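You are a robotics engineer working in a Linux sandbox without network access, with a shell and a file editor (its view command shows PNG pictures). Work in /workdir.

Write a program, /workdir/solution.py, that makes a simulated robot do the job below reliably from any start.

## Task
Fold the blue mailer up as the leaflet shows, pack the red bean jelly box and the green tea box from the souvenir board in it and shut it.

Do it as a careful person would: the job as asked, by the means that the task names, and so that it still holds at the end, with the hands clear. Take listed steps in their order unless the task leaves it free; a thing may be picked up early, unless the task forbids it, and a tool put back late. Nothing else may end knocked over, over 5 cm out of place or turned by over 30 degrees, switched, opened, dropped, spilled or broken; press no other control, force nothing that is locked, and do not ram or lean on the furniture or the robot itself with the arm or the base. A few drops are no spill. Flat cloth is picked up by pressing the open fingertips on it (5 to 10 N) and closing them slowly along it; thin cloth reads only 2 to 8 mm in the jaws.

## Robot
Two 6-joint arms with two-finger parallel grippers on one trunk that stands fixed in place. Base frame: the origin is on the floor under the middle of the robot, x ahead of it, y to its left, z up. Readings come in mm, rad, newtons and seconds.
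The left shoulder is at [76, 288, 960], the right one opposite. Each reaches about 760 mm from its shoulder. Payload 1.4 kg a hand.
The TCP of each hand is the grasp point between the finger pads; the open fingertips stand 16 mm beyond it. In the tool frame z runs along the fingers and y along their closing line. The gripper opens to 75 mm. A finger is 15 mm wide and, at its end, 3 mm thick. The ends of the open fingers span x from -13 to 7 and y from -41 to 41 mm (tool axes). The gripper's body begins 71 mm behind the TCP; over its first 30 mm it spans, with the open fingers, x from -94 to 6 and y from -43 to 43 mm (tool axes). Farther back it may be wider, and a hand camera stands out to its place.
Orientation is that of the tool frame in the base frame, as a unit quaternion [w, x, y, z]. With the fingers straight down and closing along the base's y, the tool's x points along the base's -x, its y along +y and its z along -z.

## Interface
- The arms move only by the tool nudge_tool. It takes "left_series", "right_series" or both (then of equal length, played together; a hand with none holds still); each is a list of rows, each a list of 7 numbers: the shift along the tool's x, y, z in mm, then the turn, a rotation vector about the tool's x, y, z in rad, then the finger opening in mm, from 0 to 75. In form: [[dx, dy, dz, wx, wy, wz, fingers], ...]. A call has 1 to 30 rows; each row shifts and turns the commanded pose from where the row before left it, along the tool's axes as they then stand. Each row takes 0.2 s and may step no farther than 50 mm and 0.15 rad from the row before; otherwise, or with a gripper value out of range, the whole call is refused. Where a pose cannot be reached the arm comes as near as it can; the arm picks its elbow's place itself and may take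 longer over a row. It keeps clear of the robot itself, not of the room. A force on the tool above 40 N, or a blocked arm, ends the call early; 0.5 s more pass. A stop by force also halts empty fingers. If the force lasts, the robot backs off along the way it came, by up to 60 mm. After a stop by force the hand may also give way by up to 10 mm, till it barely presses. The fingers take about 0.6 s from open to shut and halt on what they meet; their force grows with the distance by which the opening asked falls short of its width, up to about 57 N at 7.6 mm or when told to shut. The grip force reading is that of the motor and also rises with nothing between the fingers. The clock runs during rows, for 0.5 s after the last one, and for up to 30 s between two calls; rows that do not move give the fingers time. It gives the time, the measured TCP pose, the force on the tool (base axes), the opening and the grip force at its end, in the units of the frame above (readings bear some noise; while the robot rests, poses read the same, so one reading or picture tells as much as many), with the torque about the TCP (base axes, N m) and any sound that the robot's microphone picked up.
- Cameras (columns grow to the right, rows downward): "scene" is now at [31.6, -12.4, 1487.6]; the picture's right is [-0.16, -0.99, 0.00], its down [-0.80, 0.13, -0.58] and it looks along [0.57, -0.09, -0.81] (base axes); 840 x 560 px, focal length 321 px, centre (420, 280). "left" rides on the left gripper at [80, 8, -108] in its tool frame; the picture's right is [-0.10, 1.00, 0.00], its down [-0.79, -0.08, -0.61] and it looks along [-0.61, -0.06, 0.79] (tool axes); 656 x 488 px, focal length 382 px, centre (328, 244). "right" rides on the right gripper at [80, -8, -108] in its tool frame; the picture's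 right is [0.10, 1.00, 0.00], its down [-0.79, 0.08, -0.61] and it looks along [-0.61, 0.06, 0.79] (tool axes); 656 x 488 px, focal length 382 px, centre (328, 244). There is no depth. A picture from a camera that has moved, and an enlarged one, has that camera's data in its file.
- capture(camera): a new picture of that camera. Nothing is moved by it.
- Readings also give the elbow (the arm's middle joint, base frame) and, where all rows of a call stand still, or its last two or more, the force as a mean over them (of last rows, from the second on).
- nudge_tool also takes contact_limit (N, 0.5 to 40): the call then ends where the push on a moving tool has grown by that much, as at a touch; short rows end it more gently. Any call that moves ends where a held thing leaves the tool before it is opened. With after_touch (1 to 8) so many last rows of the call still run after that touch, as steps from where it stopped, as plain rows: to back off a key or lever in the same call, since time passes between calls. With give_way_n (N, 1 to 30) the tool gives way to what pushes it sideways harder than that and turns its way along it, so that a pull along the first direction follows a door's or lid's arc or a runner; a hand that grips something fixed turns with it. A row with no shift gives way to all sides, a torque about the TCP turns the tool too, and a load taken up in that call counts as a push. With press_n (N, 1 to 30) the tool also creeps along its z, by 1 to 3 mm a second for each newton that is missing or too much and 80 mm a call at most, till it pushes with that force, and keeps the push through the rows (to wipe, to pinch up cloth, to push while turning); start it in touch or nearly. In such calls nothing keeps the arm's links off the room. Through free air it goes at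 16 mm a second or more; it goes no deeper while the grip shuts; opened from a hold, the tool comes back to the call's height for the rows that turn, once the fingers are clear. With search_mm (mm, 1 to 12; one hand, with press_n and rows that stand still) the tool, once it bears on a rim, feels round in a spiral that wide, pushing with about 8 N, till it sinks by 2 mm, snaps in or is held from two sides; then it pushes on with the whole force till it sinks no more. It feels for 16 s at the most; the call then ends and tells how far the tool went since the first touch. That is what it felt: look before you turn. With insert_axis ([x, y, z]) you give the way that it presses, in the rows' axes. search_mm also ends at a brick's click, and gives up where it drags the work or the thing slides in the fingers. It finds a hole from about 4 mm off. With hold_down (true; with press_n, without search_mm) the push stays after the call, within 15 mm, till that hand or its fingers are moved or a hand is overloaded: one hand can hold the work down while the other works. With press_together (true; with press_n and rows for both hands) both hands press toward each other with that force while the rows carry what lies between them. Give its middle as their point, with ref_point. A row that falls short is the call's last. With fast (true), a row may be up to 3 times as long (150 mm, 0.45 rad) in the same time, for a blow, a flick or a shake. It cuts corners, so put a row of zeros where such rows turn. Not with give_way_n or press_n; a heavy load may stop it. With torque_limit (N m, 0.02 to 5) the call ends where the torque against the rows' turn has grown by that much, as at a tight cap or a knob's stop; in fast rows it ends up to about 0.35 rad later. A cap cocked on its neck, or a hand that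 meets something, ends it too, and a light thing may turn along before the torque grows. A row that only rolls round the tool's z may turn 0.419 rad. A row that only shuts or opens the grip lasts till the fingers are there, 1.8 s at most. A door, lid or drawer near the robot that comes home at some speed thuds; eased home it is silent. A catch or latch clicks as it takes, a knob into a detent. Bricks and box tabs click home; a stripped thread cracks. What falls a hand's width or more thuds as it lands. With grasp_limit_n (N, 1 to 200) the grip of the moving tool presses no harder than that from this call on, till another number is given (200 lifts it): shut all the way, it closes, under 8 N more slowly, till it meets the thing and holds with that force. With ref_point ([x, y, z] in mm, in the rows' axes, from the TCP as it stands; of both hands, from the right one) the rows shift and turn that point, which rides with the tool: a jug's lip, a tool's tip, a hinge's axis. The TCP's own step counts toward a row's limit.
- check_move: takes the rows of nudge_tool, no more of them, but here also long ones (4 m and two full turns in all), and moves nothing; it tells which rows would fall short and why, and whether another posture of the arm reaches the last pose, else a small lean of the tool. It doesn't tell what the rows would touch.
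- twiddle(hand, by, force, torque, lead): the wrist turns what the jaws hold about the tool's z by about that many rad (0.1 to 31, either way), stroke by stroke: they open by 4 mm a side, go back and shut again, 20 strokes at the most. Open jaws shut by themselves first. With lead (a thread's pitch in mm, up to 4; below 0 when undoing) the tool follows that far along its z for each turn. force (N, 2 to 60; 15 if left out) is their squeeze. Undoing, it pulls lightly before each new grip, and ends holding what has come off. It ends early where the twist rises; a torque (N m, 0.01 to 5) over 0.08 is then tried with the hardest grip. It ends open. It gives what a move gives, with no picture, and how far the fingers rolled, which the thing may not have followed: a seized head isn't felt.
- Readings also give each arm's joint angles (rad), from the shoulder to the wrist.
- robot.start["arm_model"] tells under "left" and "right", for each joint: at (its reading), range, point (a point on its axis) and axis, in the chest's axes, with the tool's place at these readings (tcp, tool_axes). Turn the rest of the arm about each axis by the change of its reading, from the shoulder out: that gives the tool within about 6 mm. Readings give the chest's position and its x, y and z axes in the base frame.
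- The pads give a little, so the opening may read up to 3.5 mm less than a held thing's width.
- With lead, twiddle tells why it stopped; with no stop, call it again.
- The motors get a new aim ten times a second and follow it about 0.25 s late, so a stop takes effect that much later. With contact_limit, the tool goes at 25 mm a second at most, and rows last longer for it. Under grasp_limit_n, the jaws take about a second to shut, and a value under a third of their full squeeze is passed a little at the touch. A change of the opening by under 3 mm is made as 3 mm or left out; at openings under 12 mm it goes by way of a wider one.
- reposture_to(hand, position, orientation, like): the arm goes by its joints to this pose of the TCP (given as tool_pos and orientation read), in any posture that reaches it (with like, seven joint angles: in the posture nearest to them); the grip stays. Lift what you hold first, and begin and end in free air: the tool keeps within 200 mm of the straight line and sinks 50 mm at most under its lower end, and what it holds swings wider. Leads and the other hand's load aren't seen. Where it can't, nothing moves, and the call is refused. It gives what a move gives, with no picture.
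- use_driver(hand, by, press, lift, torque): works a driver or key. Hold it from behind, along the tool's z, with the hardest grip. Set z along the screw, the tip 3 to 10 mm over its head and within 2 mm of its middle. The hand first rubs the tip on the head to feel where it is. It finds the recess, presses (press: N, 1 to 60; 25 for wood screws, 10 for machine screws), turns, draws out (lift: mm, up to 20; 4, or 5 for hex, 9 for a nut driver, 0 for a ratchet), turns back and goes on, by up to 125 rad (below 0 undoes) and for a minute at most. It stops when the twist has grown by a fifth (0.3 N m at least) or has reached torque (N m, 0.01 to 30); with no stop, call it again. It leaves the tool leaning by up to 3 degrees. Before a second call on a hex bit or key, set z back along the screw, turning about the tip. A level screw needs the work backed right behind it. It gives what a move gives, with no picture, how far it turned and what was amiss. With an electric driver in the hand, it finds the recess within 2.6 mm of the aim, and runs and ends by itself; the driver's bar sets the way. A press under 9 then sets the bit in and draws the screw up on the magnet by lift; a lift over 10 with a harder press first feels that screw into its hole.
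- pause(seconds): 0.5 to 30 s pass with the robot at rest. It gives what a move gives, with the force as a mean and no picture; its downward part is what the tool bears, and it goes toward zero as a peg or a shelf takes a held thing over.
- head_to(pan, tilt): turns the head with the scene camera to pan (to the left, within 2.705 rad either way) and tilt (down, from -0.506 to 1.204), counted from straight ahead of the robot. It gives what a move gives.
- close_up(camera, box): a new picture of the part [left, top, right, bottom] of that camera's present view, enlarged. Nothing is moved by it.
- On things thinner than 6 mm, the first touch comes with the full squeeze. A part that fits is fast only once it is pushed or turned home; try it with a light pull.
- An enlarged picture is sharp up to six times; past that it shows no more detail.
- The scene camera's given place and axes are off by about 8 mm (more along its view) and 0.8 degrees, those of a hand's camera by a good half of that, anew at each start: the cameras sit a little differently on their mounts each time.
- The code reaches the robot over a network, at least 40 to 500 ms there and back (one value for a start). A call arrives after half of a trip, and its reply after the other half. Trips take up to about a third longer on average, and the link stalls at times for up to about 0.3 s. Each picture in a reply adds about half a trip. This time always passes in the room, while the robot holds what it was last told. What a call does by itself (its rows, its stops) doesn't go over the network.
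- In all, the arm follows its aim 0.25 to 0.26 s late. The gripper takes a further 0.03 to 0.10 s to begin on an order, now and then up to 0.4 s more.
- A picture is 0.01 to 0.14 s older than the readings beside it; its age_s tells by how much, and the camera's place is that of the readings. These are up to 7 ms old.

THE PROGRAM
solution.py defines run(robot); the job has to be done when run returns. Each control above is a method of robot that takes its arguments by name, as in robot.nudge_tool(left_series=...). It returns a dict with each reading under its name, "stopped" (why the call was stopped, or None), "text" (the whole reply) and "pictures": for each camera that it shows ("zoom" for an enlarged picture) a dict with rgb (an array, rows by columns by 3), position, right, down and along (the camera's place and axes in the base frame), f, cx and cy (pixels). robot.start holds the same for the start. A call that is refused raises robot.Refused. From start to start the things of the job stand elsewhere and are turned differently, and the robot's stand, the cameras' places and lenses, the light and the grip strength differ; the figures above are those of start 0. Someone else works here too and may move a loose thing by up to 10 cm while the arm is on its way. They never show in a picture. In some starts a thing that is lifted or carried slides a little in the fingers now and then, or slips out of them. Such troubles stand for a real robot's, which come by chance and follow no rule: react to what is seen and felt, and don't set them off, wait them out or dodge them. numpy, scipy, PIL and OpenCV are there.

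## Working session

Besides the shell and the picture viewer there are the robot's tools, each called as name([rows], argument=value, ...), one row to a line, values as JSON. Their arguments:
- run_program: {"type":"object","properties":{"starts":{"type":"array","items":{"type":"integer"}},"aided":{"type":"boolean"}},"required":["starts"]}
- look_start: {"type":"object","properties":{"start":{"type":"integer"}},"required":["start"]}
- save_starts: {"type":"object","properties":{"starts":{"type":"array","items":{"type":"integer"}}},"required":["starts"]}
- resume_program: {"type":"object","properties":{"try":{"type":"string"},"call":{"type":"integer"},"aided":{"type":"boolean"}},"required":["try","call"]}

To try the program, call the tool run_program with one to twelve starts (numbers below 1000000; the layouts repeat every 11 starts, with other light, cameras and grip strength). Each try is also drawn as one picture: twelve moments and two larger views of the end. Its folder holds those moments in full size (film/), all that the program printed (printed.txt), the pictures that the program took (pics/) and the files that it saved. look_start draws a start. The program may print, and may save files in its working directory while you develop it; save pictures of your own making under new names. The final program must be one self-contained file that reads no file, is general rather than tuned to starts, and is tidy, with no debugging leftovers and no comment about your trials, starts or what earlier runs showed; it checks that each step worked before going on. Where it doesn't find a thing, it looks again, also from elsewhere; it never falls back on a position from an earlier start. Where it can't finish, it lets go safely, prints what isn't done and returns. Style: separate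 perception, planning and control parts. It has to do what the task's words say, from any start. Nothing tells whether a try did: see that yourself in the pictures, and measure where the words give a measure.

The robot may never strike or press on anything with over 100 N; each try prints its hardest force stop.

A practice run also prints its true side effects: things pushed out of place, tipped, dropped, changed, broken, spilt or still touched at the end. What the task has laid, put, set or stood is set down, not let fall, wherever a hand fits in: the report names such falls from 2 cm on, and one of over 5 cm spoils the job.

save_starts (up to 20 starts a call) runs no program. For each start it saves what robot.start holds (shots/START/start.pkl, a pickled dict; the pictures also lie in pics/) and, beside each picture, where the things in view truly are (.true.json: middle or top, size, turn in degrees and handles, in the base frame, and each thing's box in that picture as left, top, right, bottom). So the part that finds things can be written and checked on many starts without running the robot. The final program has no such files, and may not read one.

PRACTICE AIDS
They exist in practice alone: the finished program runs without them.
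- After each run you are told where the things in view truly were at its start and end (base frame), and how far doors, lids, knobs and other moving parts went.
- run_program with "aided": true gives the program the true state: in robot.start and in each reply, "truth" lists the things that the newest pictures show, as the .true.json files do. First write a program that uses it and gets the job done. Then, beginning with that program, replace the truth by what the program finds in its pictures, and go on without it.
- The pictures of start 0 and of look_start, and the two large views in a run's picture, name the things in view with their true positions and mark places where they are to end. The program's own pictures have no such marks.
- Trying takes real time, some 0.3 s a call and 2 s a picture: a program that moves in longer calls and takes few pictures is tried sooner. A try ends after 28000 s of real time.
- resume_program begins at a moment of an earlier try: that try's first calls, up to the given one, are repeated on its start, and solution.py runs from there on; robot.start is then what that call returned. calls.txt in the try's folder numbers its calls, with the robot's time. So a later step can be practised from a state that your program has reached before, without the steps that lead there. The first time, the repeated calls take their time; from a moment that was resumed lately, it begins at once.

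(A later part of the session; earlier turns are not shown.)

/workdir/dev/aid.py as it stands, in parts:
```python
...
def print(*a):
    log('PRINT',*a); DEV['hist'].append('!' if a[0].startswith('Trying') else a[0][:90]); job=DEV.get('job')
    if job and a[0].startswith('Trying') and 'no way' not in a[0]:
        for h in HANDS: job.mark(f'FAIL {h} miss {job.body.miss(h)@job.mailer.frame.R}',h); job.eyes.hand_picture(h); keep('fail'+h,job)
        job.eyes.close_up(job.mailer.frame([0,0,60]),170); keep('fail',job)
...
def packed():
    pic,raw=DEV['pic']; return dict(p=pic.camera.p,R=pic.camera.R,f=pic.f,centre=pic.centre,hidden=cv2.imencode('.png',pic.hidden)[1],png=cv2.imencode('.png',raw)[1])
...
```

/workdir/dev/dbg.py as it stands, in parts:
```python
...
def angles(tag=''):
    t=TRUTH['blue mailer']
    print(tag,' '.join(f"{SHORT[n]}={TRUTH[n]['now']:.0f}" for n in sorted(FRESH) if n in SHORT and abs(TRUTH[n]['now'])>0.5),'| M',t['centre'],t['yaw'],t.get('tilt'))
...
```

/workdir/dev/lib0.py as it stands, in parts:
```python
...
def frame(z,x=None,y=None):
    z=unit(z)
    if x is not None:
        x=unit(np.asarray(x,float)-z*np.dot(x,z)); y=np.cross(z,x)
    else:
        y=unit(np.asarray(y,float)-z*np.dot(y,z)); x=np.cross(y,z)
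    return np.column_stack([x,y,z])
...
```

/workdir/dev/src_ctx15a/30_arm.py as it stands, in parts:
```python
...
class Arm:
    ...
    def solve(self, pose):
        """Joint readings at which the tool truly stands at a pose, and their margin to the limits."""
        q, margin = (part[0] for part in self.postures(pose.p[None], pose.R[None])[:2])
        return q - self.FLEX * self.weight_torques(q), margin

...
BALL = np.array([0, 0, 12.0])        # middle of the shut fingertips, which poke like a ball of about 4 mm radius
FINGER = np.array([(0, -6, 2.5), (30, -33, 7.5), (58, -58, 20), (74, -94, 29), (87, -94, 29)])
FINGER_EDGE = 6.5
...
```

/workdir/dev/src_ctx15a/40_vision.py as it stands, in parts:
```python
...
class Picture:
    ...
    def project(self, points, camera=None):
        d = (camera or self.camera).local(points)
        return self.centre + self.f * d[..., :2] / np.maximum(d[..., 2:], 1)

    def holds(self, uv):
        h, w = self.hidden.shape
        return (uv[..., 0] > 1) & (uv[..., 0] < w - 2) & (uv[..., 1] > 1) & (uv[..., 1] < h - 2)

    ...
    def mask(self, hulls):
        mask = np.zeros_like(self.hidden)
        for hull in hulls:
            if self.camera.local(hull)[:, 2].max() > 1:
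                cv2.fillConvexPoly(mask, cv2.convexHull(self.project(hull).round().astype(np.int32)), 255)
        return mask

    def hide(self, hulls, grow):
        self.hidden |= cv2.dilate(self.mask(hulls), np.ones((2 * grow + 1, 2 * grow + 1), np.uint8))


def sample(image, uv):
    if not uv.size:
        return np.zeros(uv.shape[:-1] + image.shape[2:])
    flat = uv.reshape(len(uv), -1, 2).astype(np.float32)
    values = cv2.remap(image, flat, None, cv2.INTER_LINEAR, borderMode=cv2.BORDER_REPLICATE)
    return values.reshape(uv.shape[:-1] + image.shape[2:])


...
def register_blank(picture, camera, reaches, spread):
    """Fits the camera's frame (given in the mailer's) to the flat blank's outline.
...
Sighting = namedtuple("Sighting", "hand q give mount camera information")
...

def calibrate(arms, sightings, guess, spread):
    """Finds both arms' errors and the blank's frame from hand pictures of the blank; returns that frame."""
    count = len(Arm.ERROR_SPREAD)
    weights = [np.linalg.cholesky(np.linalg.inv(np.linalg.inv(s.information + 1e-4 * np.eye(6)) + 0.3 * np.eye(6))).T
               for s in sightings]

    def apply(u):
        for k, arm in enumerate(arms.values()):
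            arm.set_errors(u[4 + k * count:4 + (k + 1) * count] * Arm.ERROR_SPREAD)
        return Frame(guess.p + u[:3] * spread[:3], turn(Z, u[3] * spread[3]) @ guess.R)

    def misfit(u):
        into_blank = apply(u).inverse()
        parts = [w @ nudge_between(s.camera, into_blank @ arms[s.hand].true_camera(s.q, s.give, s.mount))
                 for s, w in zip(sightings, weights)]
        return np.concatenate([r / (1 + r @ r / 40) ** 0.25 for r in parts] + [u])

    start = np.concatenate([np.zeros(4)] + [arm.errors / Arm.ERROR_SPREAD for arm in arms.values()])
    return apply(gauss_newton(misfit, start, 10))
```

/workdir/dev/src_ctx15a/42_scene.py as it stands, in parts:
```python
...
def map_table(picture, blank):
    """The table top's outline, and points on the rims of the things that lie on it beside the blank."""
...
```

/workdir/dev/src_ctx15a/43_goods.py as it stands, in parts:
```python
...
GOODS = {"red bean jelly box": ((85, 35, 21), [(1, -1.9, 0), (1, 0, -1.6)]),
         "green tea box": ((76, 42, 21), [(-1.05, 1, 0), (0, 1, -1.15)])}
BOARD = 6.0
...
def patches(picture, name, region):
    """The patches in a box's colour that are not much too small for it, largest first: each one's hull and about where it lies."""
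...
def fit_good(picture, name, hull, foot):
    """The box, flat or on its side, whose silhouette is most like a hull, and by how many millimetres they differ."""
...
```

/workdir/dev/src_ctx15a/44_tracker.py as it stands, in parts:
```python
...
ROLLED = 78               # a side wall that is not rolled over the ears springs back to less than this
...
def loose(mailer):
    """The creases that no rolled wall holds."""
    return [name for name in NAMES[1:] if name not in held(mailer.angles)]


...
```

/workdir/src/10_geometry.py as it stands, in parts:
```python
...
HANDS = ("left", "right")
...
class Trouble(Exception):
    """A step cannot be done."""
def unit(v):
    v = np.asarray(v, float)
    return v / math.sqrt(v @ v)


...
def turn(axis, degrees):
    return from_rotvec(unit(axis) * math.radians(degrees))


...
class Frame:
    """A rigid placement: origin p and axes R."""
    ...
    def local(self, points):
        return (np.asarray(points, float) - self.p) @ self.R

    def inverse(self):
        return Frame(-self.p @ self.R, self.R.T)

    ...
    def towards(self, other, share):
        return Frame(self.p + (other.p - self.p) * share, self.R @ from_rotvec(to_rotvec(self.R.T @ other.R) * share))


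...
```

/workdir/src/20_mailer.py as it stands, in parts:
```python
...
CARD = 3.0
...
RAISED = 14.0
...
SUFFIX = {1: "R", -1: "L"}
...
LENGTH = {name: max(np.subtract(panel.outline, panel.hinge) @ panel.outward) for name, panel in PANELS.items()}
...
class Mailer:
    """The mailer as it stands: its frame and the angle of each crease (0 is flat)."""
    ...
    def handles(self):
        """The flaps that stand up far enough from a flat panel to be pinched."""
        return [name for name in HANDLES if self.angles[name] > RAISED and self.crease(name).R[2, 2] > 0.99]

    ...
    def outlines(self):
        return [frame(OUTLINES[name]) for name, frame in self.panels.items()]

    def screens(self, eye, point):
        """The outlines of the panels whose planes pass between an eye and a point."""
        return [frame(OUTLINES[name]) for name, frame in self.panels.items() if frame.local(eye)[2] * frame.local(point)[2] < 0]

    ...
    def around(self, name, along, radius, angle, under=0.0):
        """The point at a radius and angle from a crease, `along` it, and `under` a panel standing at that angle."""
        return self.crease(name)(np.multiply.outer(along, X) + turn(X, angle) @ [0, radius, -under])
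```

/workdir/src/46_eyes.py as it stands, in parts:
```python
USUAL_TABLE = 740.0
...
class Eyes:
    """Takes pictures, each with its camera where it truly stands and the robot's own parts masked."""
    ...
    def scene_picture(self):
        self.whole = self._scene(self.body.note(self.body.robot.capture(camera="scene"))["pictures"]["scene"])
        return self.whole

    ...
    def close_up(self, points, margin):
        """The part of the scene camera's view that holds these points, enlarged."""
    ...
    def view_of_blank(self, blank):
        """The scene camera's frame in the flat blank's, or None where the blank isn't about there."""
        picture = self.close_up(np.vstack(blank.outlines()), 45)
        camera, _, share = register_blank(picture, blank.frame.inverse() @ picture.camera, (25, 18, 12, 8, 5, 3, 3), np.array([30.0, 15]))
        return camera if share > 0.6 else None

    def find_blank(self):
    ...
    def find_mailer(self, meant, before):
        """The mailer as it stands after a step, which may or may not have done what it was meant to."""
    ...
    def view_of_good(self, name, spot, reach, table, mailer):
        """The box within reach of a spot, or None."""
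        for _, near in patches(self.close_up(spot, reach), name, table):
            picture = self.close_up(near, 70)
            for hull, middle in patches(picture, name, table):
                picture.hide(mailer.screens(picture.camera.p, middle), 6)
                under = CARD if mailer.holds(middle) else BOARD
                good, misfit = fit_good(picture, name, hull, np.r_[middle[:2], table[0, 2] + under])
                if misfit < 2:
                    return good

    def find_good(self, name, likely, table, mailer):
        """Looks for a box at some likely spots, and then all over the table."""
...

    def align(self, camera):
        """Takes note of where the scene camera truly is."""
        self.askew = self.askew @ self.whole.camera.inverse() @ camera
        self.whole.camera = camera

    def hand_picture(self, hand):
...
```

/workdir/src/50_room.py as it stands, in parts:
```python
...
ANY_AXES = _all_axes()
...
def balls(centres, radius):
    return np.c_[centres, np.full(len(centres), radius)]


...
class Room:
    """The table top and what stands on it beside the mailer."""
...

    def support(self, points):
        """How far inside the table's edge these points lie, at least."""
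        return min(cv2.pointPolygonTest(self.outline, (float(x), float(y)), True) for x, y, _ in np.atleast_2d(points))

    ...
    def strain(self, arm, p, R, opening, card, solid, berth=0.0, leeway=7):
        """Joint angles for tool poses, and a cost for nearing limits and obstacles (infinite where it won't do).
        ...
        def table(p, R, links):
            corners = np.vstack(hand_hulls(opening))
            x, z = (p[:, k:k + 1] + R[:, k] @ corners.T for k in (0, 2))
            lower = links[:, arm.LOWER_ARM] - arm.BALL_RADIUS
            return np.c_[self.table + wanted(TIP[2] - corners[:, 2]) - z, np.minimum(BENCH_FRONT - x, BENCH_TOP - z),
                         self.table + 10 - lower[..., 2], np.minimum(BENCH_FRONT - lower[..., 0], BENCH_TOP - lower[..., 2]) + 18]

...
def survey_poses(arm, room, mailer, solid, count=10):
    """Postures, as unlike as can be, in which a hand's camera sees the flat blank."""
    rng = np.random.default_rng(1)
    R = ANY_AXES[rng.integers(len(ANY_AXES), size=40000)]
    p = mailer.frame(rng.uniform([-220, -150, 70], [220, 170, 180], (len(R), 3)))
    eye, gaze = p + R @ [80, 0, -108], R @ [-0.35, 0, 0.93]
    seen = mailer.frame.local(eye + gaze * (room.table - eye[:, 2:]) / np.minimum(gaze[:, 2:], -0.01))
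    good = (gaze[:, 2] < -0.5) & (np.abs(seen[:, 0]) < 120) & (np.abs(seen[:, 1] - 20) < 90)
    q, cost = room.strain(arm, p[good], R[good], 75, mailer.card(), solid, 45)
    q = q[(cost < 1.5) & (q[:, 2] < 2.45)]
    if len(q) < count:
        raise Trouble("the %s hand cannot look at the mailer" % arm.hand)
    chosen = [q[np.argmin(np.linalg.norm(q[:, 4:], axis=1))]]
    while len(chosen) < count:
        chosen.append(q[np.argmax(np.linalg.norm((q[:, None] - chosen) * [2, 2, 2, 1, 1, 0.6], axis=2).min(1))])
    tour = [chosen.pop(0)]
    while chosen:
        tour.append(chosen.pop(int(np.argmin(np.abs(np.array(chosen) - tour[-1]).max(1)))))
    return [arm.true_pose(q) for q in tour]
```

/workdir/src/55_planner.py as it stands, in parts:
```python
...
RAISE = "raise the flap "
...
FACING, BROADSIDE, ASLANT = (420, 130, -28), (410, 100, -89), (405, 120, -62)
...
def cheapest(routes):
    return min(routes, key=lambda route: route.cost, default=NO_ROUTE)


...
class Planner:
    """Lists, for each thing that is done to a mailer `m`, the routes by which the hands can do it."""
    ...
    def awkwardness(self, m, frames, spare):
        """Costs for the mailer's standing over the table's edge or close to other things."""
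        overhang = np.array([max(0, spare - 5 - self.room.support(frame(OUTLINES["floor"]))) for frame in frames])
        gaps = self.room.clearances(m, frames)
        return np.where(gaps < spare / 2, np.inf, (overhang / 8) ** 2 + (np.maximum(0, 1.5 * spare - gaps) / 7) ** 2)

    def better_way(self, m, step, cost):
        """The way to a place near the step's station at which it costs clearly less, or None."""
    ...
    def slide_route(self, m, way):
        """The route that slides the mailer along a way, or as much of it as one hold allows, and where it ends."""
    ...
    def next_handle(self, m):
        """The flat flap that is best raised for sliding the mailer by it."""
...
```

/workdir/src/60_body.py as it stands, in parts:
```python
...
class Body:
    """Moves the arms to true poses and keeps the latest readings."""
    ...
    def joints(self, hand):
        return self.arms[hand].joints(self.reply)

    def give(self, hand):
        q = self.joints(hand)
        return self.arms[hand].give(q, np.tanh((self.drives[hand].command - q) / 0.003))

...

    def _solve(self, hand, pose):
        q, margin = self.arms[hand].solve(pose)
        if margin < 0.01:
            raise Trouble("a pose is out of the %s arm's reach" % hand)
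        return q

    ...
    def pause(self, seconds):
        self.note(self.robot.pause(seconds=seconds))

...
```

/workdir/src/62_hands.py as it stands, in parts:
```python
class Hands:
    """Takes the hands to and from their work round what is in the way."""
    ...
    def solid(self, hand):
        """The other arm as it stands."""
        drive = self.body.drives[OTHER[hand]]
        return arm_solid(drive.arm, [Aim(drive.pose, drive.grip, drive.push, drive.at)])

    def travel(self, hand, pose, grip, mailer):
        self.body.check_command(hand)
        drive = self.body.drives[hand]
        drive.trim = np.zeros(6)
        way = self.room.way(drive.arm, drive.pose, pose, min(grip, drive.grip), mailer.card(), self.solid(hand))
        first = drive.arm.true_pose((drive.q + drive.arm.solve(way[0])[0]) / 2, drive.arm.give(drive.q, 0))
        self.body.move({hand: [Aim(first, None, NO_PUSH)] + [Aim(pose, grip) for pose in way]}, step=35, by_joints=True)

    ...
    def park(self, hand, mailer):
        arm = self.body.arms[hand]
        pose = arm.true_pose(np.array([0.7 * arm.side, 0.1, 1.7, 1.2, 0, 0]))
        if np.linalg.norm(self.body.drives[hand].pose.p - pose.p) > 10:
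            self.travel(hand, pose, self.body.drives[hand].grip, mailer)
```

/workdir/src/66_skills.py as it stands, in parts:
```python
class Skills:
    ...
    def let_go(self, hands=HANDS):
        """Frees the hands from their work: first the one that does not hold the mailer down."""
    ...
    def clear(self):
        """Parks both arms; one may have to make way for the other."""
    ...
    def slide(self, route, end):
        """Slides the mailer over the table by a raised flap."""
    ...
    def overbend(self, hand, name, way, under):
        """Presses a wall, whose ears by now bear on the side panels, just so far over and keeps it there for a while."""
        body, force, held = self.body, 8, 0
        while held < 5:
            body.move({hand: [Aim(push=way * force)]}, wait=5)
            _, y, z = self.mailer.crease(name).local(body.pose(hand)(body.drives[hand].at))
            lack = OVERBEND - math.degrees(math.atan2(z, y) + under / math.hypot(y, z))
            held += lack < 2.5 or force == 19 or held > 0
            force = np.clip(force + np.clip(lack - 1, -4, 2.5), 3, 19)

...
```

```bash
        body.move({hand: [Aim(push=NO_PUSH), aims[3]]}, step=8)
        self.leave(hand, {"lid": 90, "tuck": 90})


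E
python - <<'E'
import os,re
from dev.sub import sub,cut
R=lambda p:open(p).read()
eyes=R('src/65_eyes.py'); i=eyes.index('def survey_poses'); j=eyes.index('def survey(')
open('src/46_eyes.py','w').write(eyes[:i])
open('src/50_room.py','w').write(R('src/45_planning.py')+eyes[i:j])
open('src/60_body.py','w').write(R('src/50_control.py'))
open('src/62_hands.py','w').write(R('src/60_hands.py').replace('OTHER = dict(zip(HANDS, HANDS[::-1]))\n\n\n',''))
open('src/80_job.py','w').write(R('src/80_steps.py'))
for f in ('65_eyes','45_planning','50_control','60_hands','70_job','80_steps'): os.remove(f'src/{f}.py')
sub('src/10_geometry.py',('HANDS = ("left", "right")\n','HANDS = ("left", "right")\nOTHER = dict(zip(HANDS, HANDS[::-1]))\n'))
sub('src/20_mailer.py',('RAISED = 14.0\n','RAISED = 14.0\nRIM, RIM_HEIGHT = 90, 73\n'))
sub('src/55_planner.py',('OVERBEND = 148\n','RAISE = "raise the flap "\nOVERBEND = 148\n'))
p='src/80_job.py'
cut(p,'# Stations:','TRIES = 7','')
sub(p,('def get_ready',eyes[j:]+'def get_ready'),('what station planner skill','what station routes skill'),
 ('        self.seen = mailer\n','        self.room, self.seen = hands.room, mailer\n'),
 ('        self.slides, self.dead_ends = Counter(), Counter()\n','        self.tries, self.slides, self.dead_ends = Counter(), Counter(), Counter()\n        self.plan = Planner(self.room, self.body.arms, self.tries)\n'))
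cut(p,'    def handle_step','    def wall_step','''    def flap_step(self, name=None):
        """Raises a flap, or whichever is best for sliding the mailer by it."""
        station, name = FACING if name else None, name or self.plan.next_handle(self.mailer)
        return Step(RAISE + name, station, self.plan.prise_routes, self.prise, (name,))

''')
cut(p,'    def berth','    def pack_step','')
cut(p,'    def awkwardness','    def attempt','')
s=R(p)
s=s.replace('Step("raise the flap " + name, FACING, self.prise_routes, self.prise, (name,))','self.flap_step(name)').replace('handle_step','flap_step').replace('side_routes','roll_routes')
s=re.sub(r'self\.(\w+_routes)',r'self.plan.\1',s)
open(p,'w').write(s)
sub(p,('''            return Step("pack the " + name, ASLANT, self.plan.pack_routes, self.pack, (good, self.berth(good)))''',
'''            berth = self.plan.berth(self.mailer, good, self.loose.values(), self.packed.values())
            return Step("pack the " + name, ASLANT, self.plan.pack_routes, self.pack, (good, berth))'''),
('step.planner(','step.routes('),('self.awkwardness([','self.plan.awkwardness(self.mailer, ['),('self.better_way(step','self.plan.better_way(self.mailer, step'),
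('''        self.mark("STEP %s: %s %.1f %.1f" % (step.what, route.hand, route.cost, cost))\n''',''),
('''                if not self.slide(way):
                    self.attempt(self.flap_step())
                return
''','''                route, end = self.plan.slide_route(self.mailer, way)
                return self.slide(route, end) if math.isfinite(route.cost) else self.attempt(self.flap_step())
'''))
# dev harness
sub('dev/aid.py',("""_slide=Skills.slide
def _s(self,way):
    log(f'  SLIDE {way[-1].p[:2]} {yaw_of(way[-1]):.0f} via {way[9].p[:2].round()} {yaw_of(way[9]):.0f}'); DEV['hist'][-1]='~'; return _slide(self,way)
Skills.slide=_s
""","""_slide=Planner.slide_route
def _s(self,m,way):
    log(f'  SLIDE {way[-1].p[:2]} {yaw_of(way[-1]):.0f} via {way[9].p[:2].round()} {yaw_of(way[9]):.0f}'); DEV['hist'][-1]='~'; return _slide(self,m,way)
Planner.slide_route=_s
_awk=Planner.awkwardness
def _aw(self,*a):
    r=_awk(self,*a); f=sys._getframe(1)
    if f.f_code.co_name=='attempt': L=f.f_locals; L['self'].mark("STEP %s: %s %.1f %.1f" % (L['step'].what,L['route'].hand,L['route'].cost,L['route'].cost+r[0]))
    return r
Planner.awkwardness=_aw
def _moved(hand,f):
    job=f.f_locals.get('self')
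    if isinstance(job,Skills) and f.f_code.co_name not in ('end','let_go','hold_for'):
        L=f.f_locals; job.mark(f.f_code.co_name[:9]+(f" {L['force']:.0f}N after {148-L.get('lack',148):.0f}" if 'force' in L else ''),hand)
_move=Body.move
def _mv(self,aims,*a,**k): _move(self,aims,*a,**k); _moved(list(aims)[0],sys._getframe(1))
Body.move=_mv
_follow=Body.follow
def _fo(self,hand,aims,**k):
    for aim in aims: _follow(self,hand,[aim],**k); _moved(hand,sys._getframe(1))
Body.follow=_fo
"""))
sub('dev/mock.py',("""def _s(s,w):
    r=_s0(s,w)
    if s.mailer.angles['fearL']==19: s.mailer=s.mailer.bent({'fearL':36})
    return r
def _s0(s,w): g=w[-1]; print(f'({g.p[0]:.0f},{g.p[1]:.0f},{yaw_of(g):.0f}|{board_gap(s.mailer,w):.0f})',end=' '); return _slide(s,w)
Skills.slide=_s
""","""_sl=Skills.slide
def _s(s,*a):
    _sl(s,*a)
    if s.mailer.angles['fearL']==19: s.mailer=s.mailer.bent({'fearL':36})
def _s0(s,m,w): g=w[-1]; print(f'({g.p[0]:.0f},{g.p[1]:.0f},{yaw_of(g):.0f}|{board_gap(m,w):.0f})',end=' '); return _slide(s,m,w)
Skills.slide=_s; Planner.slide_route=_s0
"""))
E
bash dev/mockall.sh > /dev/null; cat /tmp/m0.txt /tmp/m1.txt > /tmp/new.txt; diff <(sed 's/ cpu [0-9]*//; s/ [0-9.]*s / /g' /tmp/base.txt) <(sed 's/ cpu [0-9]*//; s/ [0-9.]*s / /g' /tmp/new.txt) | cut -c1-400 && echo checked; awk '{print $2, $(NF-6),$NF}' /tmp/new.txt
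```

```text
checked
0 ok 3d877b70
1 ok 77a1af42
2 ok 123f1eec
3 ok dafa228c
4 ok 5b838653
5 ok c0fe53a7
6 ok 6f36de23
7 ok 65d3c40e
8 ok 4184b667
9 ok 5fa512aa
10 ok b17e11bb
```

```bash
cd /workdir && grep -h -B3 "STOP" runs/08[5-8]_start*/log.txt | grep -E "STOP" | grep -v "left the tool" | cut -c1-130 | sort | uniq -c | sort -rn | head -30; grep -l "STOP.*7[0-9]\.*[0-9]* N" runs/086*/log.txt
```

```text
      1   STOP 79 stopped in row 10 (left hand): the force on the tool passed its limit at 40 N (the reading
      1   STOP 74 stopped in row 12 (right hand): the force on the tool passed its limit at 40 N (the readin
      1   STOP 525 stopped in row 2 (left hand): the force on the tool passed its limit at 40 N (the readings
      1   STOP 490 stopped in row 2 (left hand): the force on the tool passed its limit at 40 N (the readings
      1   STOP 488 stopped in row 11 (left hand): the force on the tool passed its limit at 40 N (the reading
      1   STOP 141 stopped in row 3 (right hand): the force on the tool passed its limit at 73 N (the reading
      1   STOP 113 stopped in row 4 (left hand): the force on the tool passed its limit at 40 N (the readings
      1   STOP 107 stopped in row 10 (left hand): the force on the tool passed its limit at 40 N (the reading
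runs/086_start50/log.txt
```

```bash
cd /workdir && grep -h "PRINT Trying" runs/08[6-8]_start*/log.txt | sed 's/[0-9.]\+/N/g' | cut -c1-150 | sort | uniq -c | sort -rn | head -40
```

```text
      3 PRINT Trying to raise the flap tuck: the flap is not between the fingers
      3 PRINT Trying to raise the flap front: a move ended early: stopped in row N (left hand): the force on the tool passed its limit at N N (the readings ar
      3 PRINT Trying to pack the red bean jelly box: the box is not where it was seen
      2 PRINT Trying to roll the side wall R: a move ended early: stopped in row N (left hand): the force on the tool passed its limit at N N (the readings ar
      2 PRINT Trying to pack the green tea box: the box is not where it was seen
      2 PRINT Trying to pack the green tea box: the box is not in the fingers as it should be
      2 PRINT Trying to fold up the front wall: the left hand is held up
      2 PRINT Trying to bend the tuck flap: left hand out of reach, approached as far as the arm can: row N (row N: the arm would meet the other arm; short by
      1 PRINT Trying to set the back wall upright: the flap is not between the fingers
      1 PRINT Trying to roll the side wall L: a move ended early: stopped in row N (left hand): the force on the tool passed its limit at N N (the readings ar
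      1 PRINT Trying to raise the flap front: a move ended early: stopped in row N (right hand): the force on the tool passed its limit at N N (the readings a
      1 PRINT Trying to lift the lid: a move ended early: stopped in row N (right hand): the force on the tool passed its limit at N N (the readings are from 
      1 PRINT Trying to fold up the front wall: the flap is not between the fingers
      1 PRINT Trying to fold up the front wall: no way was found to fold up the front wall
      1 PRINT Trying to fold in the lid's wingR: the right hand is held up
      1 PRINT Trying to fold in the ear bearR: the right hand is held up
```

```bash
cd /workdir && grep -n -B12 -A12 "STOP 141" runs/086_start50/log.txt | cut -c1-220; for f in $(grep -l "roll the side wall.*force" runs/08[6-8]*/log.txt); do echo == $f; grep -B8 -A5 "STOP.*force" $f | grep -B8 -A5 "roll the side" | cut -c1-170|tail -32; done
```

```text
15-  SLIDE [420. 180.] -14 via [446. 209.] 19
16-  taken #106 [-24 -60  43] g0/39 F7,3
17-  there #108 [-173   -5   35] g0/39 F4,2
18-SAW #115 0.03 bearL=6 bearR=82 fearL=-27 front=69 innerL=-3 innerR=87 outerL=24 outerR=78 topL=-4 topR=87 tuck=26 x=407 y=169 yaw=-19 ERR x-99 y-29 yaw-70 tuck+10 bearR+82 outerR+78 topR+87 innerR+87 outerL+24
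19-SAW #116 0.95 bearL=3 bearR=0 fearL=5 front=16 innerL=0 innerR=0 outerL=0 outerR=0 topL=0 topR=0 tuck=17 x=446 y=264 yaw=51 
20-STEP lift the lid: left inf inf #116 t=191
21-  SLIDE [420. 180.] -14 via [433. 222.] 19
22-  taken #121 [-19 -84  48] g2/50 F7,5
23-  there #124 [-134  -31   56] g2/50 F7,5
24-SAW #130 0.92 fearL=0 front=36 wingL=0 x=425 y=208 yaw=-13 
25-STEP lift the lid: left 6.7 6.7 #130 t=230
26-  drift [426.3 208.  751.4]
27:  STOP 141 stopped in row 3 (right hand): the force on the tool passed its limit at 73 N (the reading
28-PRINT Trying to lift the lid: a move ended early: stopped in row 3 (right hand): the force on the tool passed its limit at 73 N (the readings are from after the stop); the commanded pose is now the measured one
29-  FAIL left miss [0. 0. 0.] #141 [  6 258  40] g3/21 F13,1 front=34 gw=-144 gx=496 gy=-149 gz=764 rw=-144 rx=443 ry=-77 rz=765 tuck=63 x=424 y=206 yaw=-14
30-  FAIL right miss [0. 0. 0.] #143 [-57 -31   9] g0/0 F1,13 
31-SAW #159 0.97 tuck=29 y=189 
32-STEP lift the lid: left 5.4 5.4 #159 t=271
33-  drift [424.4 185.6 751.4]
34-  taken #170 [  5 258  31] g2/50 F8,18
35-  half #171 [  1 192 188] g2/50 F7,20
36-  up #172 [  7 -57 194] g2/50 F10,17
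37-  held #174 [  7 -55 192] g2/50 F3,18
38-SAW #182 0.97 back=62 tuck=3 y=195 
39-STEP fold up the front wall: left 3.8 3.8 #182 t=329
== runs/086_start44/log.txt
  r #480 [100 -21 117] g45/0 F11,15
  r #482 [ 82 -20  98] g62/0 F8,14
  r #483 [ 71 -20  74] g72/0 F7,14
  r #484 [ 72 -18  45] g69/0 F3,14
  r #486 [ 71 -19  30] g61/1 F3,14
  r #488 [ 78 -20  20] g49/1 F4,14
  r #489 [ 81 -20  14] g35/1 F9,14
  STOP 490 stopped in row 2 (left hand): the force on the tool passed its limit at 40 N (the readings
PRINT Trying to roll the side wall R: a move ended early: stopped in row 2 (left hand): the force on the tool passed its limit at 40 N (the readings are from after the st
  FAIL left miss [0. 0. 0.] #490 [-89 -22  69] g0/0 F1,1 bearL=90 bearR=90 fearL=90 fearR=90 front=88 gw=-116 gx=579 gy=-303 gz=759 innerL=93 innerR=109 outerL=90 outerR=
  FAIL right miss [0. 0. 0.] #492 [ 86 -20  17] g11/6 F1,1 
SAW #507 0.79 bearR=90 innerR=96 outerR=90 topR=83 y=116 
STEP roll the side wall R: right 1.8 1.8 #507 t=994
== runs/087_start67/log.txt
  r #512 [ 96   5 117] g45/0 F10,15
  r #513 [81  5 99] g62/0 F7,15
  r #514 [71  6 73] g72/1 F6,15
  r #517 [71  6 47] g69/0 F2,16
  r #520 [68  5 35] g61/1 F2,15
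  r #522 [79  3 22] g50/1 F5,14
  r #524 [82  4 16] g35/1 F2,14
  STOP 525 stopped in row 2 (left hand): the force on the tool passed its limit at 40 N (the readings
PRINT Trying to roll the side wall R: a move ended early: stopped in row 2 (left hand): the force on the tool passed its limit at 40 N (the readings are from after the st
  FAIL left miss [0. 0. 0.] #525 [-89 -19  70] g0/0 F2,3 bearL=90 bearR=90 fearL=90 fearR=90 front=88 gw=-170 gx=604 gy=-161 gz=762 innerL=93 innerR=107 outerL=90 outerR=
  FAIL right miss [0. 0. 0.] #527 [86  5 15] g9/14 F3,2 
  SOUND 531 click, click
SAW #542 0.82 bearR=90 innerR=96 outerR=90 topR=83 wingR=0 x=415 y=99 
== runs/088_start72/log.txt
  r #478 [-69   6  74] g72/0 F4,14
  r #479 [-73   5  48] g69/1 F4,15
  r #482 [-71   0  30] g61/0 F3,14
  r #485 [-75   3  21] g49/0 F2,14
  r #486 [-79   4  17] g35/0 F4,14
  sq #487 [-92   7  15] g9/37 F16,14
  SOUND 488 click, click
  STOP 488 stopped in row 11 (left hand): the force on the tool passed its limit at 40 N (the reading
PRINT Trying to roll the side wall L: a move ended early: stopped in row 11 (left hand): the force on the tool passed its limit at 40 N (the readings are from after the s
  FAIL left miss [0. 0. 0.] #488 [-93   8   5] g9/8 F1,2 back=88 bearL=90 bearR=86 fearL=90 fearR=90 front=87 gw=-144 gx=496 gy=-149 gz=764 innerL=98 outerL=90 rw=-144 rx
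  FAIL right miss [0. 0. 0.] #490 [ 20 -54  43] g3/50 F2,1 
SAW #506 0.84 front=88 innerL=96 outerL=90 topL=83 x=417 y=256 
STEP roll the side wall L: left 5.5 5.5 #506 t=1028
```

```bash
cd /workdir && cat > src/80_job.py <<'E'
# ---------------------------------------------------------------------------
# The job: look, and do the first thing that is not yet as the leaflet shows
# ---------------------------------------------------------------------------
TRIES = 7

Step = namedtuple("Step", "what station routes skill arguments", defaults=((),))


def survey(eyes, hands, mailer):
    """Calibrates both arms on the flat blank; returns the blank as the arms find it."""
    body, guess, sightings = eyes.body, mailer.frame, []
    for hand in body.nearest_hands(guess.p):
        for pose in survey_poses(body.arms[hand], hands.room, mailer, hands.solid(hand)):
            if body.arms[hand].solve(pose)[1] < 0.07:
                continue
            hands.travel(hand, pose, 75, mailer)
            picture = eyes.hand_picture(hand)
            camera, information, share = register_blank(picture, mailer.frame.inverse() @ picture.camera,
                                                        (50, 40, 30, 20, 12, 8, 5, 3, 3), np.array([8.0, 15]))
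            if share > 0.5:
                sightings.append(Sighting(hand, body.joints(hand), body.give(hand), picture.mount, camera, information))
                mailer = Mailer(calibrate(body.arms, sightings, guess))
        if sum(sighting.hand == hand for sighting in sightings) < 4:
            raise Trouble(f"the {hand} hand's camera did not find the mailer")
        hands.park(hand, mailer)
    return mailer


def get_ready(eyes, hands):
    """Finds the blank, calibrates the arms and the scene camera on it, and maps the table."""
    for hand in HANDS:
        hands.park(hand, Mailer(Frame()))
    seen = eyes.find_blank()
    before = eyes.view_of_blank(seen)
    hands.room = Room(seen.frame.p[2])
    hands.room.things = balls(map_table(eyes.whole, seen)[1] + Z * 25, 20)
    blank = survey(eyes, hands, seen)
    after = eyes.view_of_blank(seen)
    card = seen.frame.local(seen.card().points)
    if not before or not after or np.abs(before.local(card) - after.local(card)).max() > 4:
        raise Trouble("the flat mailer did not lie still")
    eyes.align(blank.frame @ before.towards(after, 0.5))
    outline, rims = map_table(eyes.scene_picture(), blank)
    hands.room = Room(blank.frame.p[2], outline)
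    hands.room.things = balls(rims + Z * 8, 0)
    return Job(eyes, hands, blank)


class Job(Skills):
    """Chooses each step from how the mailer and the boxes are seen to stand, so that a step that failed is done again."""

    def __init__(self, eyes, hands, mailer):
        super().__init__(eyes, hands, mailer)
        self.room, self.seen = hands.room, mailer
        self.loose = dict.fromkeys(GOODS)   # each box that is not packed, as last seen
        self.packed = {}                    # each packed box's corners in the mailer's frame
        self.tries, self.slides, self.dead_ends = Counter(), Counter(), Counter()
        self.plan = Planner(self.room, self.body.arms, self.tries)

    def look(self):
        self.clear()
        self.mailer = self.seen = self.eyes.find_mailer(self.mailer, self.seen)
        self.latched = {side for side in self.latched if self.mailer.angles["outer" + SUFFIX[side]] > ROLLED}
        if len(self.latched) == 2:
            self.look_for_goods()

    def look_for_goods(self):
        m = self.mailer
        for name, last in list(self.loose.items()):
            if last and self.eyes.is_screened(last, m) and not self.tries[PACK + name]:
                continue
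            likely = [m.frame.p, last.frame.p] if last else []
            good = self.eyes.find_good(name, likely, self.room.top(), m) or self.look_from_hands(name, likely)
            self.loose[name] = good
            if good and m.holds(good.frame.p):
                corners = m.frame.local(good.corners())
                leaves_room = corners[:, 1].min() > -47 and np.abs(corners[:, 0]).max() < 78        # for the lid's flaps
                if leaves_room or self.tries[PACK + name] > 3:
                    self.packed[name] = corners
                    del self.loose[name]

    def look_from_hands(self, name, likely):
        """Looks for a box with the hands' cameras, which also see into the mailer and behind it."""
        m = self.mailer
        behind = m.frame.p + unit(m.frame.p * (X + Y)) * 150
        for spot in likely[::-1] + [behind, m.frame.p - Y * 300, m.frame.p + Y * 300]:
            for hand in self.body.nearest_hands(spot):
                with suppress(Trouble):
                    self.hands.travel(hand, viewpoint(self.body.arms[hand], self.room, m, self.hands.solid(hand), spot), 75, m)
                    good = good_in(self.eyes.hand_picture(hand), name, self.room.top(), m)
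                    self.clear()
                    if good:
                        return good
                    break

    def flap_step(self, name=None):
        """Raises a flap, or whichever is best for sliding the mailer by it."""
        station, name = FACING if name else None, name or self.plan.next_handle(self.mailer)
        return Step(RAISE + name, station, self.plan.prise_routes, self.prise, (name,))

    def wall_step(self):
        a, plan = self.mailer.angles, self.plan
        if not self.mailer.handles():
            return self.flap_step()
        if a["front"] <= RAISED:
            return self.flap_step("front")
        if a["tuck"] <= RAISED and a["back"] < 8:
            return self.flap_step("tuck")
        if a["back"] < 40:
            return Step("lift the lid", FACING, plan.lift_routes, self.lift_lid)
        for wall, least, routes, skill in (("front", 64, plan.front_routes, self.fold_front),
                                           ("back", 71, plan.back_routes, self.fold_back)):
            ear = max(wall[0] + "earL", wall[0] + "earR", key=a.get)
            if a[wall] < least and a[ear] < 55:
                flatten = Step("flatten the ear " + ear, FACING, plan.sweep_routes, self.sweep, (ear, -5, 10))
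                if a[ear] > 20 + 5 * self.tries[flatten.what]:          # it would prop its wall up
                    return flatten
                return Step(f"fold up the {wall} wall", FACING, routes, skill)
            upright = Step(f"set the {wall} wall upright", BROADSIDE, plan.true_routes, self.true_up, (wall,))
            if a[wall] < least - 4 - 8 * self.tries[upright.what]:
                return upright

    def side_step(self, sides):
        a, plan = self.mailer.angles, self.plan
        for name in (ear + SUFFIX[side] for ear in ("bear", "fear") for side in sides if a["outer" + SUFFIX[side]] < 30):
            if a[name] < 68:
                return Step("fold in the ear " + name, BROADSIDE, plan.sweep_routes, self.sweep, (name, 143, 87))
        side = min(sides, key=lambda side: (a["outer" + SUFFIX[side]] < 30, a["wing" + SUFFIX[side]] > 24))
        wing = "wing" + SUFFIX[side]
        if a[wing] > 24:                                                # it would be in the side wall's way
            return Step("bend back the lid's " + wing, BROADSIDE, plan.sweep_routes, self.sweep, (wing, -25, 12))
        if a["outer" + SUFFIX[side]] < 30:
            return Step("raise the side wall " + SUFFIX[side], BROADSIDE, plan.raise_routes, self.raise_side, (side,))
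        roll = Step("roll the side wall " + SUFFIX[side], BROADSIDE, plan.roll_routes, self.roll_side, (side,))
        upright = Step("set the back wall upright", BROADSIDE, plan.true_routes, self.true_up, ("back",))
        sags = len(sides) == 2 and a["back"] < 86
        return upright if sags and self.tries[upright.what] < self.tries[roll.what] + 3 else roll

    def pack_step(self):
        a, plan = self.mailer.angles, self.plan
        if a["lid"] > 14 and a["tuck"] < 52 and (self.loose or min(a["wingL"], a["wingR"]) < 60):
            return Step("open the lid", ASLANT, plan.open_routes, self.open_lid)
        for good in filter(None, self.loose.values()):
            berth = plan.berth(self.mailer, good, self.loose.values(), self.packed.values())
            return Step(PACK + good.name, ASLANT, plan.pack_routes, self.pack, (good, berth))
        if self.loose:
            raise Trouble("could not find the " + " or the ".join(self.loose))

    def lid_step(self):
        m, a, plan = self.mailer, self.mailer.angles, self.plan
        _, y, z = m.frame.local(m.around("tuck", 0, LENGTH["tuck"], a["tuck"]))
        if y > -56 and z < 66:                                          # the tuck flap's edge is behind the front wall
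            shut = Step("shut the lid", None, plan.shut_routes, self.shut)
            return None if self.pressed_home and a["lid"] >= (87 if self.tries[shut.what] < 2 else 82) else shut
        for name in ("wingL", "wingR"):
            if a[name] < 86 and a["lid"] < 20:
                return Step("fold in the lid's " + name, ASLANT, plan.wing_routes, self.sweep, (name, 162, 98))
        if a["tuck"] < 52:
            return Step("bend the tuck flap", ASLANT, plan.bend_routes, self.bend_tuck)
        return Step("tuck the lid in", ASLANT, plan.tuck_routes, self.tuck_in)

    def next_step(self):
        sides = [side for side in (-1, 1) if side not in self.latched]
        if sides:
            return len(sides) == 2 and self.wall_step() or self.side_step(sides)
        return self.pack_step() or self.lid_step()

    def attempt(self, step):
        """Does a step, or first slides the mailer to where the arms can do it."""
        m, slides = self.mailer, self.slides[step.what]
        self.room.slack = 6 * self.dead_ends[step.what]
        route = cheapest(step.routes(m, *step.arguments))
        cost = route.cost + self.plan.awkwardness(m, [m.frame], 0)[0]
        if step.station and cost > 8 + 2 * slides and slides < TRIES:
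            way = self.plan.better_way(m, step, cost + 6 - 3 * slides)
            if way:
                self.slides[step.what] += 1
                route, end = self.plan.slide_route(m, way)
                return self.slide(route, end) if math.isfinite(route.cost) else self.attempt(self.flap_step())
        self.tries[step.what] += 1
        if not math.isfinite(route.cost):
            self.dead_ends[step.what] += 1
            raise Trouble("no way was found")
        step.skill(route, *step.arguments)

    def work(self):
        self.look_for_goods()
        self.look()
        while step := self.next_step():
            if self.tries[step.what] >= TRIES:
                raise Trouble("could not " + step.what)
            try:
                self.attempt(step)
            except Trouble as trouble:
                print(f"Trying to {step.what}: {trouble}")
                self.jams[step.what] += "force" in str(trouble)
                self.let_go()
            self.look()

    def undone(self):
        parts = ["the mailer is not folded up"] * (len(self.latched) < 2)
        return ", ".join(parts + [f"the {name} is not packed" for name in self.loose] + ["the lid is not shut"])


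def run(robot):
    body = Body(robot)
    eyes, hands = Eyes(body), Hands(body, Room(USUAL_TABLE + 60))
    job = Job(eyes, hands, Mailer(Frame()))
    try:
        for _ in range(3):
            try:
                job = get_ready(eyes, hands)
                break
            except Trouble as trouble:
                print(f"Trying to survey the flat mailer: {trouble}")
        else:
            raise Trouble("could not survey the flat mailer")
        job.work()
        print("The mailer is folded up, packed and shut.")
    except (Trouble, robot.Refused) as trouble:
        job.let_go()
        job.clear()
        print(f"Gave up ({trouble}): {job.undone()}.")
E
python - <<'E'
from dev.sub import sub,cut
sub('src/55_planner.py',('RAISE = "raise the flap "\n','RAISE, PACK = "raise the flap ", "pack the "\n'))
sub('src/40_vision.py',('def calibrate(arms, sightings, guess, spread):','def calibrate(arms, sightings, guess):'),
 ('Frame(guess.p + u[:3] * spread[:3], turn(Z, u[3] * spread[3]) @ guess.R)','Frame(guess.p + u[:3] * 8, turn(Z, u[3]) @ guess.R)'))
sub('src/60_body.py',('''    def _solve(self''','''    def nearest_hands(self, point):
        return sorted(HANDS, key=lambda hand: np.linalg.norm(self.arms[hand].foot - point))

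    def _solve(self'''))
sub('src/66_skills.py',('''            held += lack < 2.5''','''            if force > 8 and lack > 24:         # an ear props it up: more force would only slide the fingers down it
                return body.pause(6)
            held += lack < 2.5'''))
sub('src/50_room.py',('''    def support(self''','''    def top(self):
        return np.c_[self.outline, np.full(len(self.outline), self.table)]

    def support(self'''),
('eye, gaze = p + R @ [80, 0, -108], R @ [-0.35, 0, 0.93]','eye, gaze = p + R @ EYE, R @ GAZE'),
('def survey_poses','''def viewpoint(arm, room, mailer, solid, spot):
    """A pose in which a hand's camera looks down on a spot."""
    gaze = ANY_AXES @ GAZE
    p = spot - gaze * 320 - ANY_AXES @ EYE
    cost = room.strain(arm, p, ANY_AXES, 75, mailer.card(), solid, 45)[1] + 20 * (1 + gaze[:, 2])
    if cost.min() > 10:
        raise Trouble(f"the {arm.hand} hand cannot look there")
    return Frame(p[cost.argmin()], ANY_AXES[cost.argmin()])


def survey_poses'''))
sub('src/30_arm.py',('FINGER = np.array','EYE, GAZE = np.array([80, 0, -108]), np.array([-0.35, 0, 0.93])        # the camera, and its view past the fingers\nFINGER = np.array'))
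sub('src/46_eyes.py',('''            picture = self.close_up(near, 70)
            for hull, middle in patches(picture, name, table):
                picture.hide(mailer.screens(picture.camera.p, middle), 6)
                under = CARD if mailer.holds(middle) else BOARD
                good, misfit = fit_good(picture, name, hull, np.r_[middle[:2], table[0, 2] + under])
                if misfit < 2:
                    return good
''','''            good = good_in(self.close_up(near, 70), name, table, mailer)
            if good:
                return good
'''),('''    def align(self''','''    def is_screened(self, good, mailer):
        """Whether the mailer stands between the scene camera and a box."""
        return sample(self.whole.mask(mailer.outlines()), self.whole.project(good.corners())).mean() > 100

    def align(self'''))
open('src/43_goods.py','a').write('''def good_in(picture, name, table, mailer):
    """The box as a picture shows it on the table or in the mailer, or None."""
    for hull, middle in patches(picture, name, table):
        picture.hide(mailer.screens(picture.camera.p, middle), 6)
        under = CARD if mailer.holds(middle) else BOARD
        good, misfit = fit_good(picture, name, hull, np.r_[middle[:2], table[0, 2] + under])
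        if misfit < 2:
            return good


''')
E
cat src/*.py | awk 'length>125' | wc -l; cat src/*.py | awk 'length>120' | wc -l;  grep -n '%s\|%d' src/*.py | cut -c1-170; awk 'length>125 {print FILENAME":"FNR": "$0}' src/*.py
```

```text
31
71
src/50_room.py:324:        raise Trouble("the %s arm has no free way" % arm.hand)
src/50_room.py:348:        raise Trouble("the %s hand cannot look at the mailer" % arm.hand)
src/60_body.py:78:            raise Trouble("a pose is out of the %s arm's reach" % hand)
src/60_body.py:123:                raise Trouble("a move was refused: %s" % refusal) from refusal
src/60_body.py:141:                    raise Trouble("%s: %s" % (key, reply[key]))
src/60_body.py:189:            raise Trouble("the %s hand is held up" % hand)
src/62_hands.py:27:            raise Trouble("the %s arm has no free way for its load" % hand)
src/20_mailer.py:139:         return [frame(OUTLINES[name]) for name, frame in self.panels.items() if frame.local(eye)[2] * frame.local(point)[2] < 0]
src/30_arm.py:89:         corners = [l0 * out, upright(l0 + l1 * np.sin(shoulder), l1 * np.cos(shoulder)), upright(l0 + r, h), w, w + 66 * normal]
src/42_scene.py:29:     blue = cv2.copyMakeBorder(cv2.resize(blue, None, fx=0.5, fy=0.5, interpolation=cv2.INTER_AREA), 65, 65, 65, 65, cv2.BORDER_CONSTANT)
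src/42_scene.py:33:         shadows = [eye + (outline - eye) * (eye[2] - mailer.frame.p[2]) / (eye[2] - outline[:, 2:]) for outline in turned.outlines()]
src/43_goods.py:25:     """The patches in a box's colour that are not much too small for it, largest first: each one's hull and about where it lies."""
src/44_tracker.py:10: COVER = {name: np.array(list(product(range(-60, 61, 10), range(*span, 10), [0]))) for name, span in (("lid", (135, 220)), ("tuck", (240, 280)))}
src/44_tracker.py:13: Borders = namedtuple("Borders", "panel points world uv normals lengths ends inner")       # `ends`: the blue ends there, else only the shade changes
src/44_tracker.py:21:             fixed |= {"outer" + s: 90, "top" + s: 83, "inner" + s: 96, "fear" + s: 90, "bear" + s: 90, "front": 88.5, "back": 89}
src/44_tracker.py:74:         rays = (axes.transpose(0, 2, 1) @ picture.camera.R @ np.c_[(uv - picture.centre) / picture.f, np.ones(len(uv))].T).astype(np.float32)
src/44_tracker.py:102:         good = ((on == panel) | (depth > picture.camera.local(world)[:, 2] - 5)) & (within >= 0) & (ends | shaded) & picture.shows(uv)
src/44_tracker.py:104:         lengths *= np.where((panel == NAMES.index("front")) & (face * axes[panel, 2, 2] < -0.12), 0.3, 1)     # lies in deep shadow
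src/44_tracker.py:105:         return Borders(panel[good], points[good], world[good], uv[good], normals[good], lengths[good] / self.scale, ends[good], beyond[good] >= 0)
src/44_tracker.py:116:         outlines = [frame(OUTLINES[name] + Z * math.copysign(CARD / 2, frame.local(self.picture.camera.p)[2])) for name, frame in mailer.panels.items()]
src/44_tracker.py:118:         for polygon in np.split((self.picture.project(corners) * 4 - 2).astype(np.int32), np.cumsum([len(o) for o in outlines])[:-1]):
src/44_tracker.py:122:         total += 10 * self.WIDTH * (borders.lengths * borders.inner * np.where(borders.ends, 1, 0.8)) @ (self.evidence(borders, np.zeros(1))[:, 0] - 0.3)
src/44_tracker.py:127:         surprise = np.min([[abs(mailer.angles[name] - other.angles[name]) for name in NAMES[1:]] for other in self.likely], 0)
src/44_tracker.py:133:         world, normals, lengths = (a[borders.ends][::2] for a in (borders.world, borders.normals * self.probe * 1.5, borders.lengths))
src/44_tracker.py:155:                 mailer = max([mailer] + [plausible(mailer.frame, mailer.angles | dict.fromkeys(names, a)) for a in angles], key=self.score)
src/44_tracker.py:176:                 uv = self.picture.project(origins[borders.panel] + np.einsum("nij,nj->ni", axes[borders.panel], borders.points))
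src/46_eyes.py:48:         camera, _, share = register_blank(picture, blank.frame.inverse() @ picture.camera, (25, 18, 12, 8, 5, 3, 3), np.array([30.0, 15]))
src/46_eyes.py:64:         mailer, share = MailerFit(self.close_up(np.vstack([mailer.card().points[::9] for mailer in likely]), 50), likely).best()
src/50_room.py:9: CORNERS = sorted(product(range(-160, 161, 40), range(-160, 161, 40), (0, 40, 90)), key=np.linalg.norm)      # of a way, from its middle
src/50_room.py:97:         gaps = cKDTree(card[card[:, 2] < 45, :2]).query([frame.local(self.things[:, :3])[:, :2] for frame in frames], distance_upper_bound=100)[0]
src/50_room.py:108:         for cost, bow, lead in sorted(detours, key=lambda detour: detour[0]):       # lead: how far the turn is ahead of the shift
src/50_room.py:145:                          self.table + 10 - lower[..., 2], np.minimum(BENCH_FRONT - lower[..., 0], BENCH_TOP - lower[..., 2]) + 18]
src/50_room.py:241:         tries = [(k, share) for k in np.argsort(cost + ANY_AXES[:, 2, 2])[:40] for share in (1, 0.8, 0.6) if np.isfinite(cost[k])]
src/50_room.py:247:         cost += Room(0).strain(arm, np.array([a.p for a in led]), np.array([a.R for a in led]), 0, Card(card.points[:0], {}), solid)[1] / 4
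src/50_room.py:263:         """A cost, and poses along which a load (points in the tool's frame) is carried low, level and clear of everything."""
src/50_room.py:283:         cramped = np.minimum(self.strain(arm, np.array([start.p, end.p]), np.array([start.R, end.R]), opening, card, solid, 12, 30)[1], 60)
src/60_body.py:146:             position, orientation, joints = (self.reply[hand + key] for key in ("_tool_pos", "_orientation", "_joint angles"))
src/80_job.py:89:                     self.hands.travel(hand, viewpoint(self.body.arms[hand], self.room, m, self.hands.solid(hand), spot), 75, m)
```

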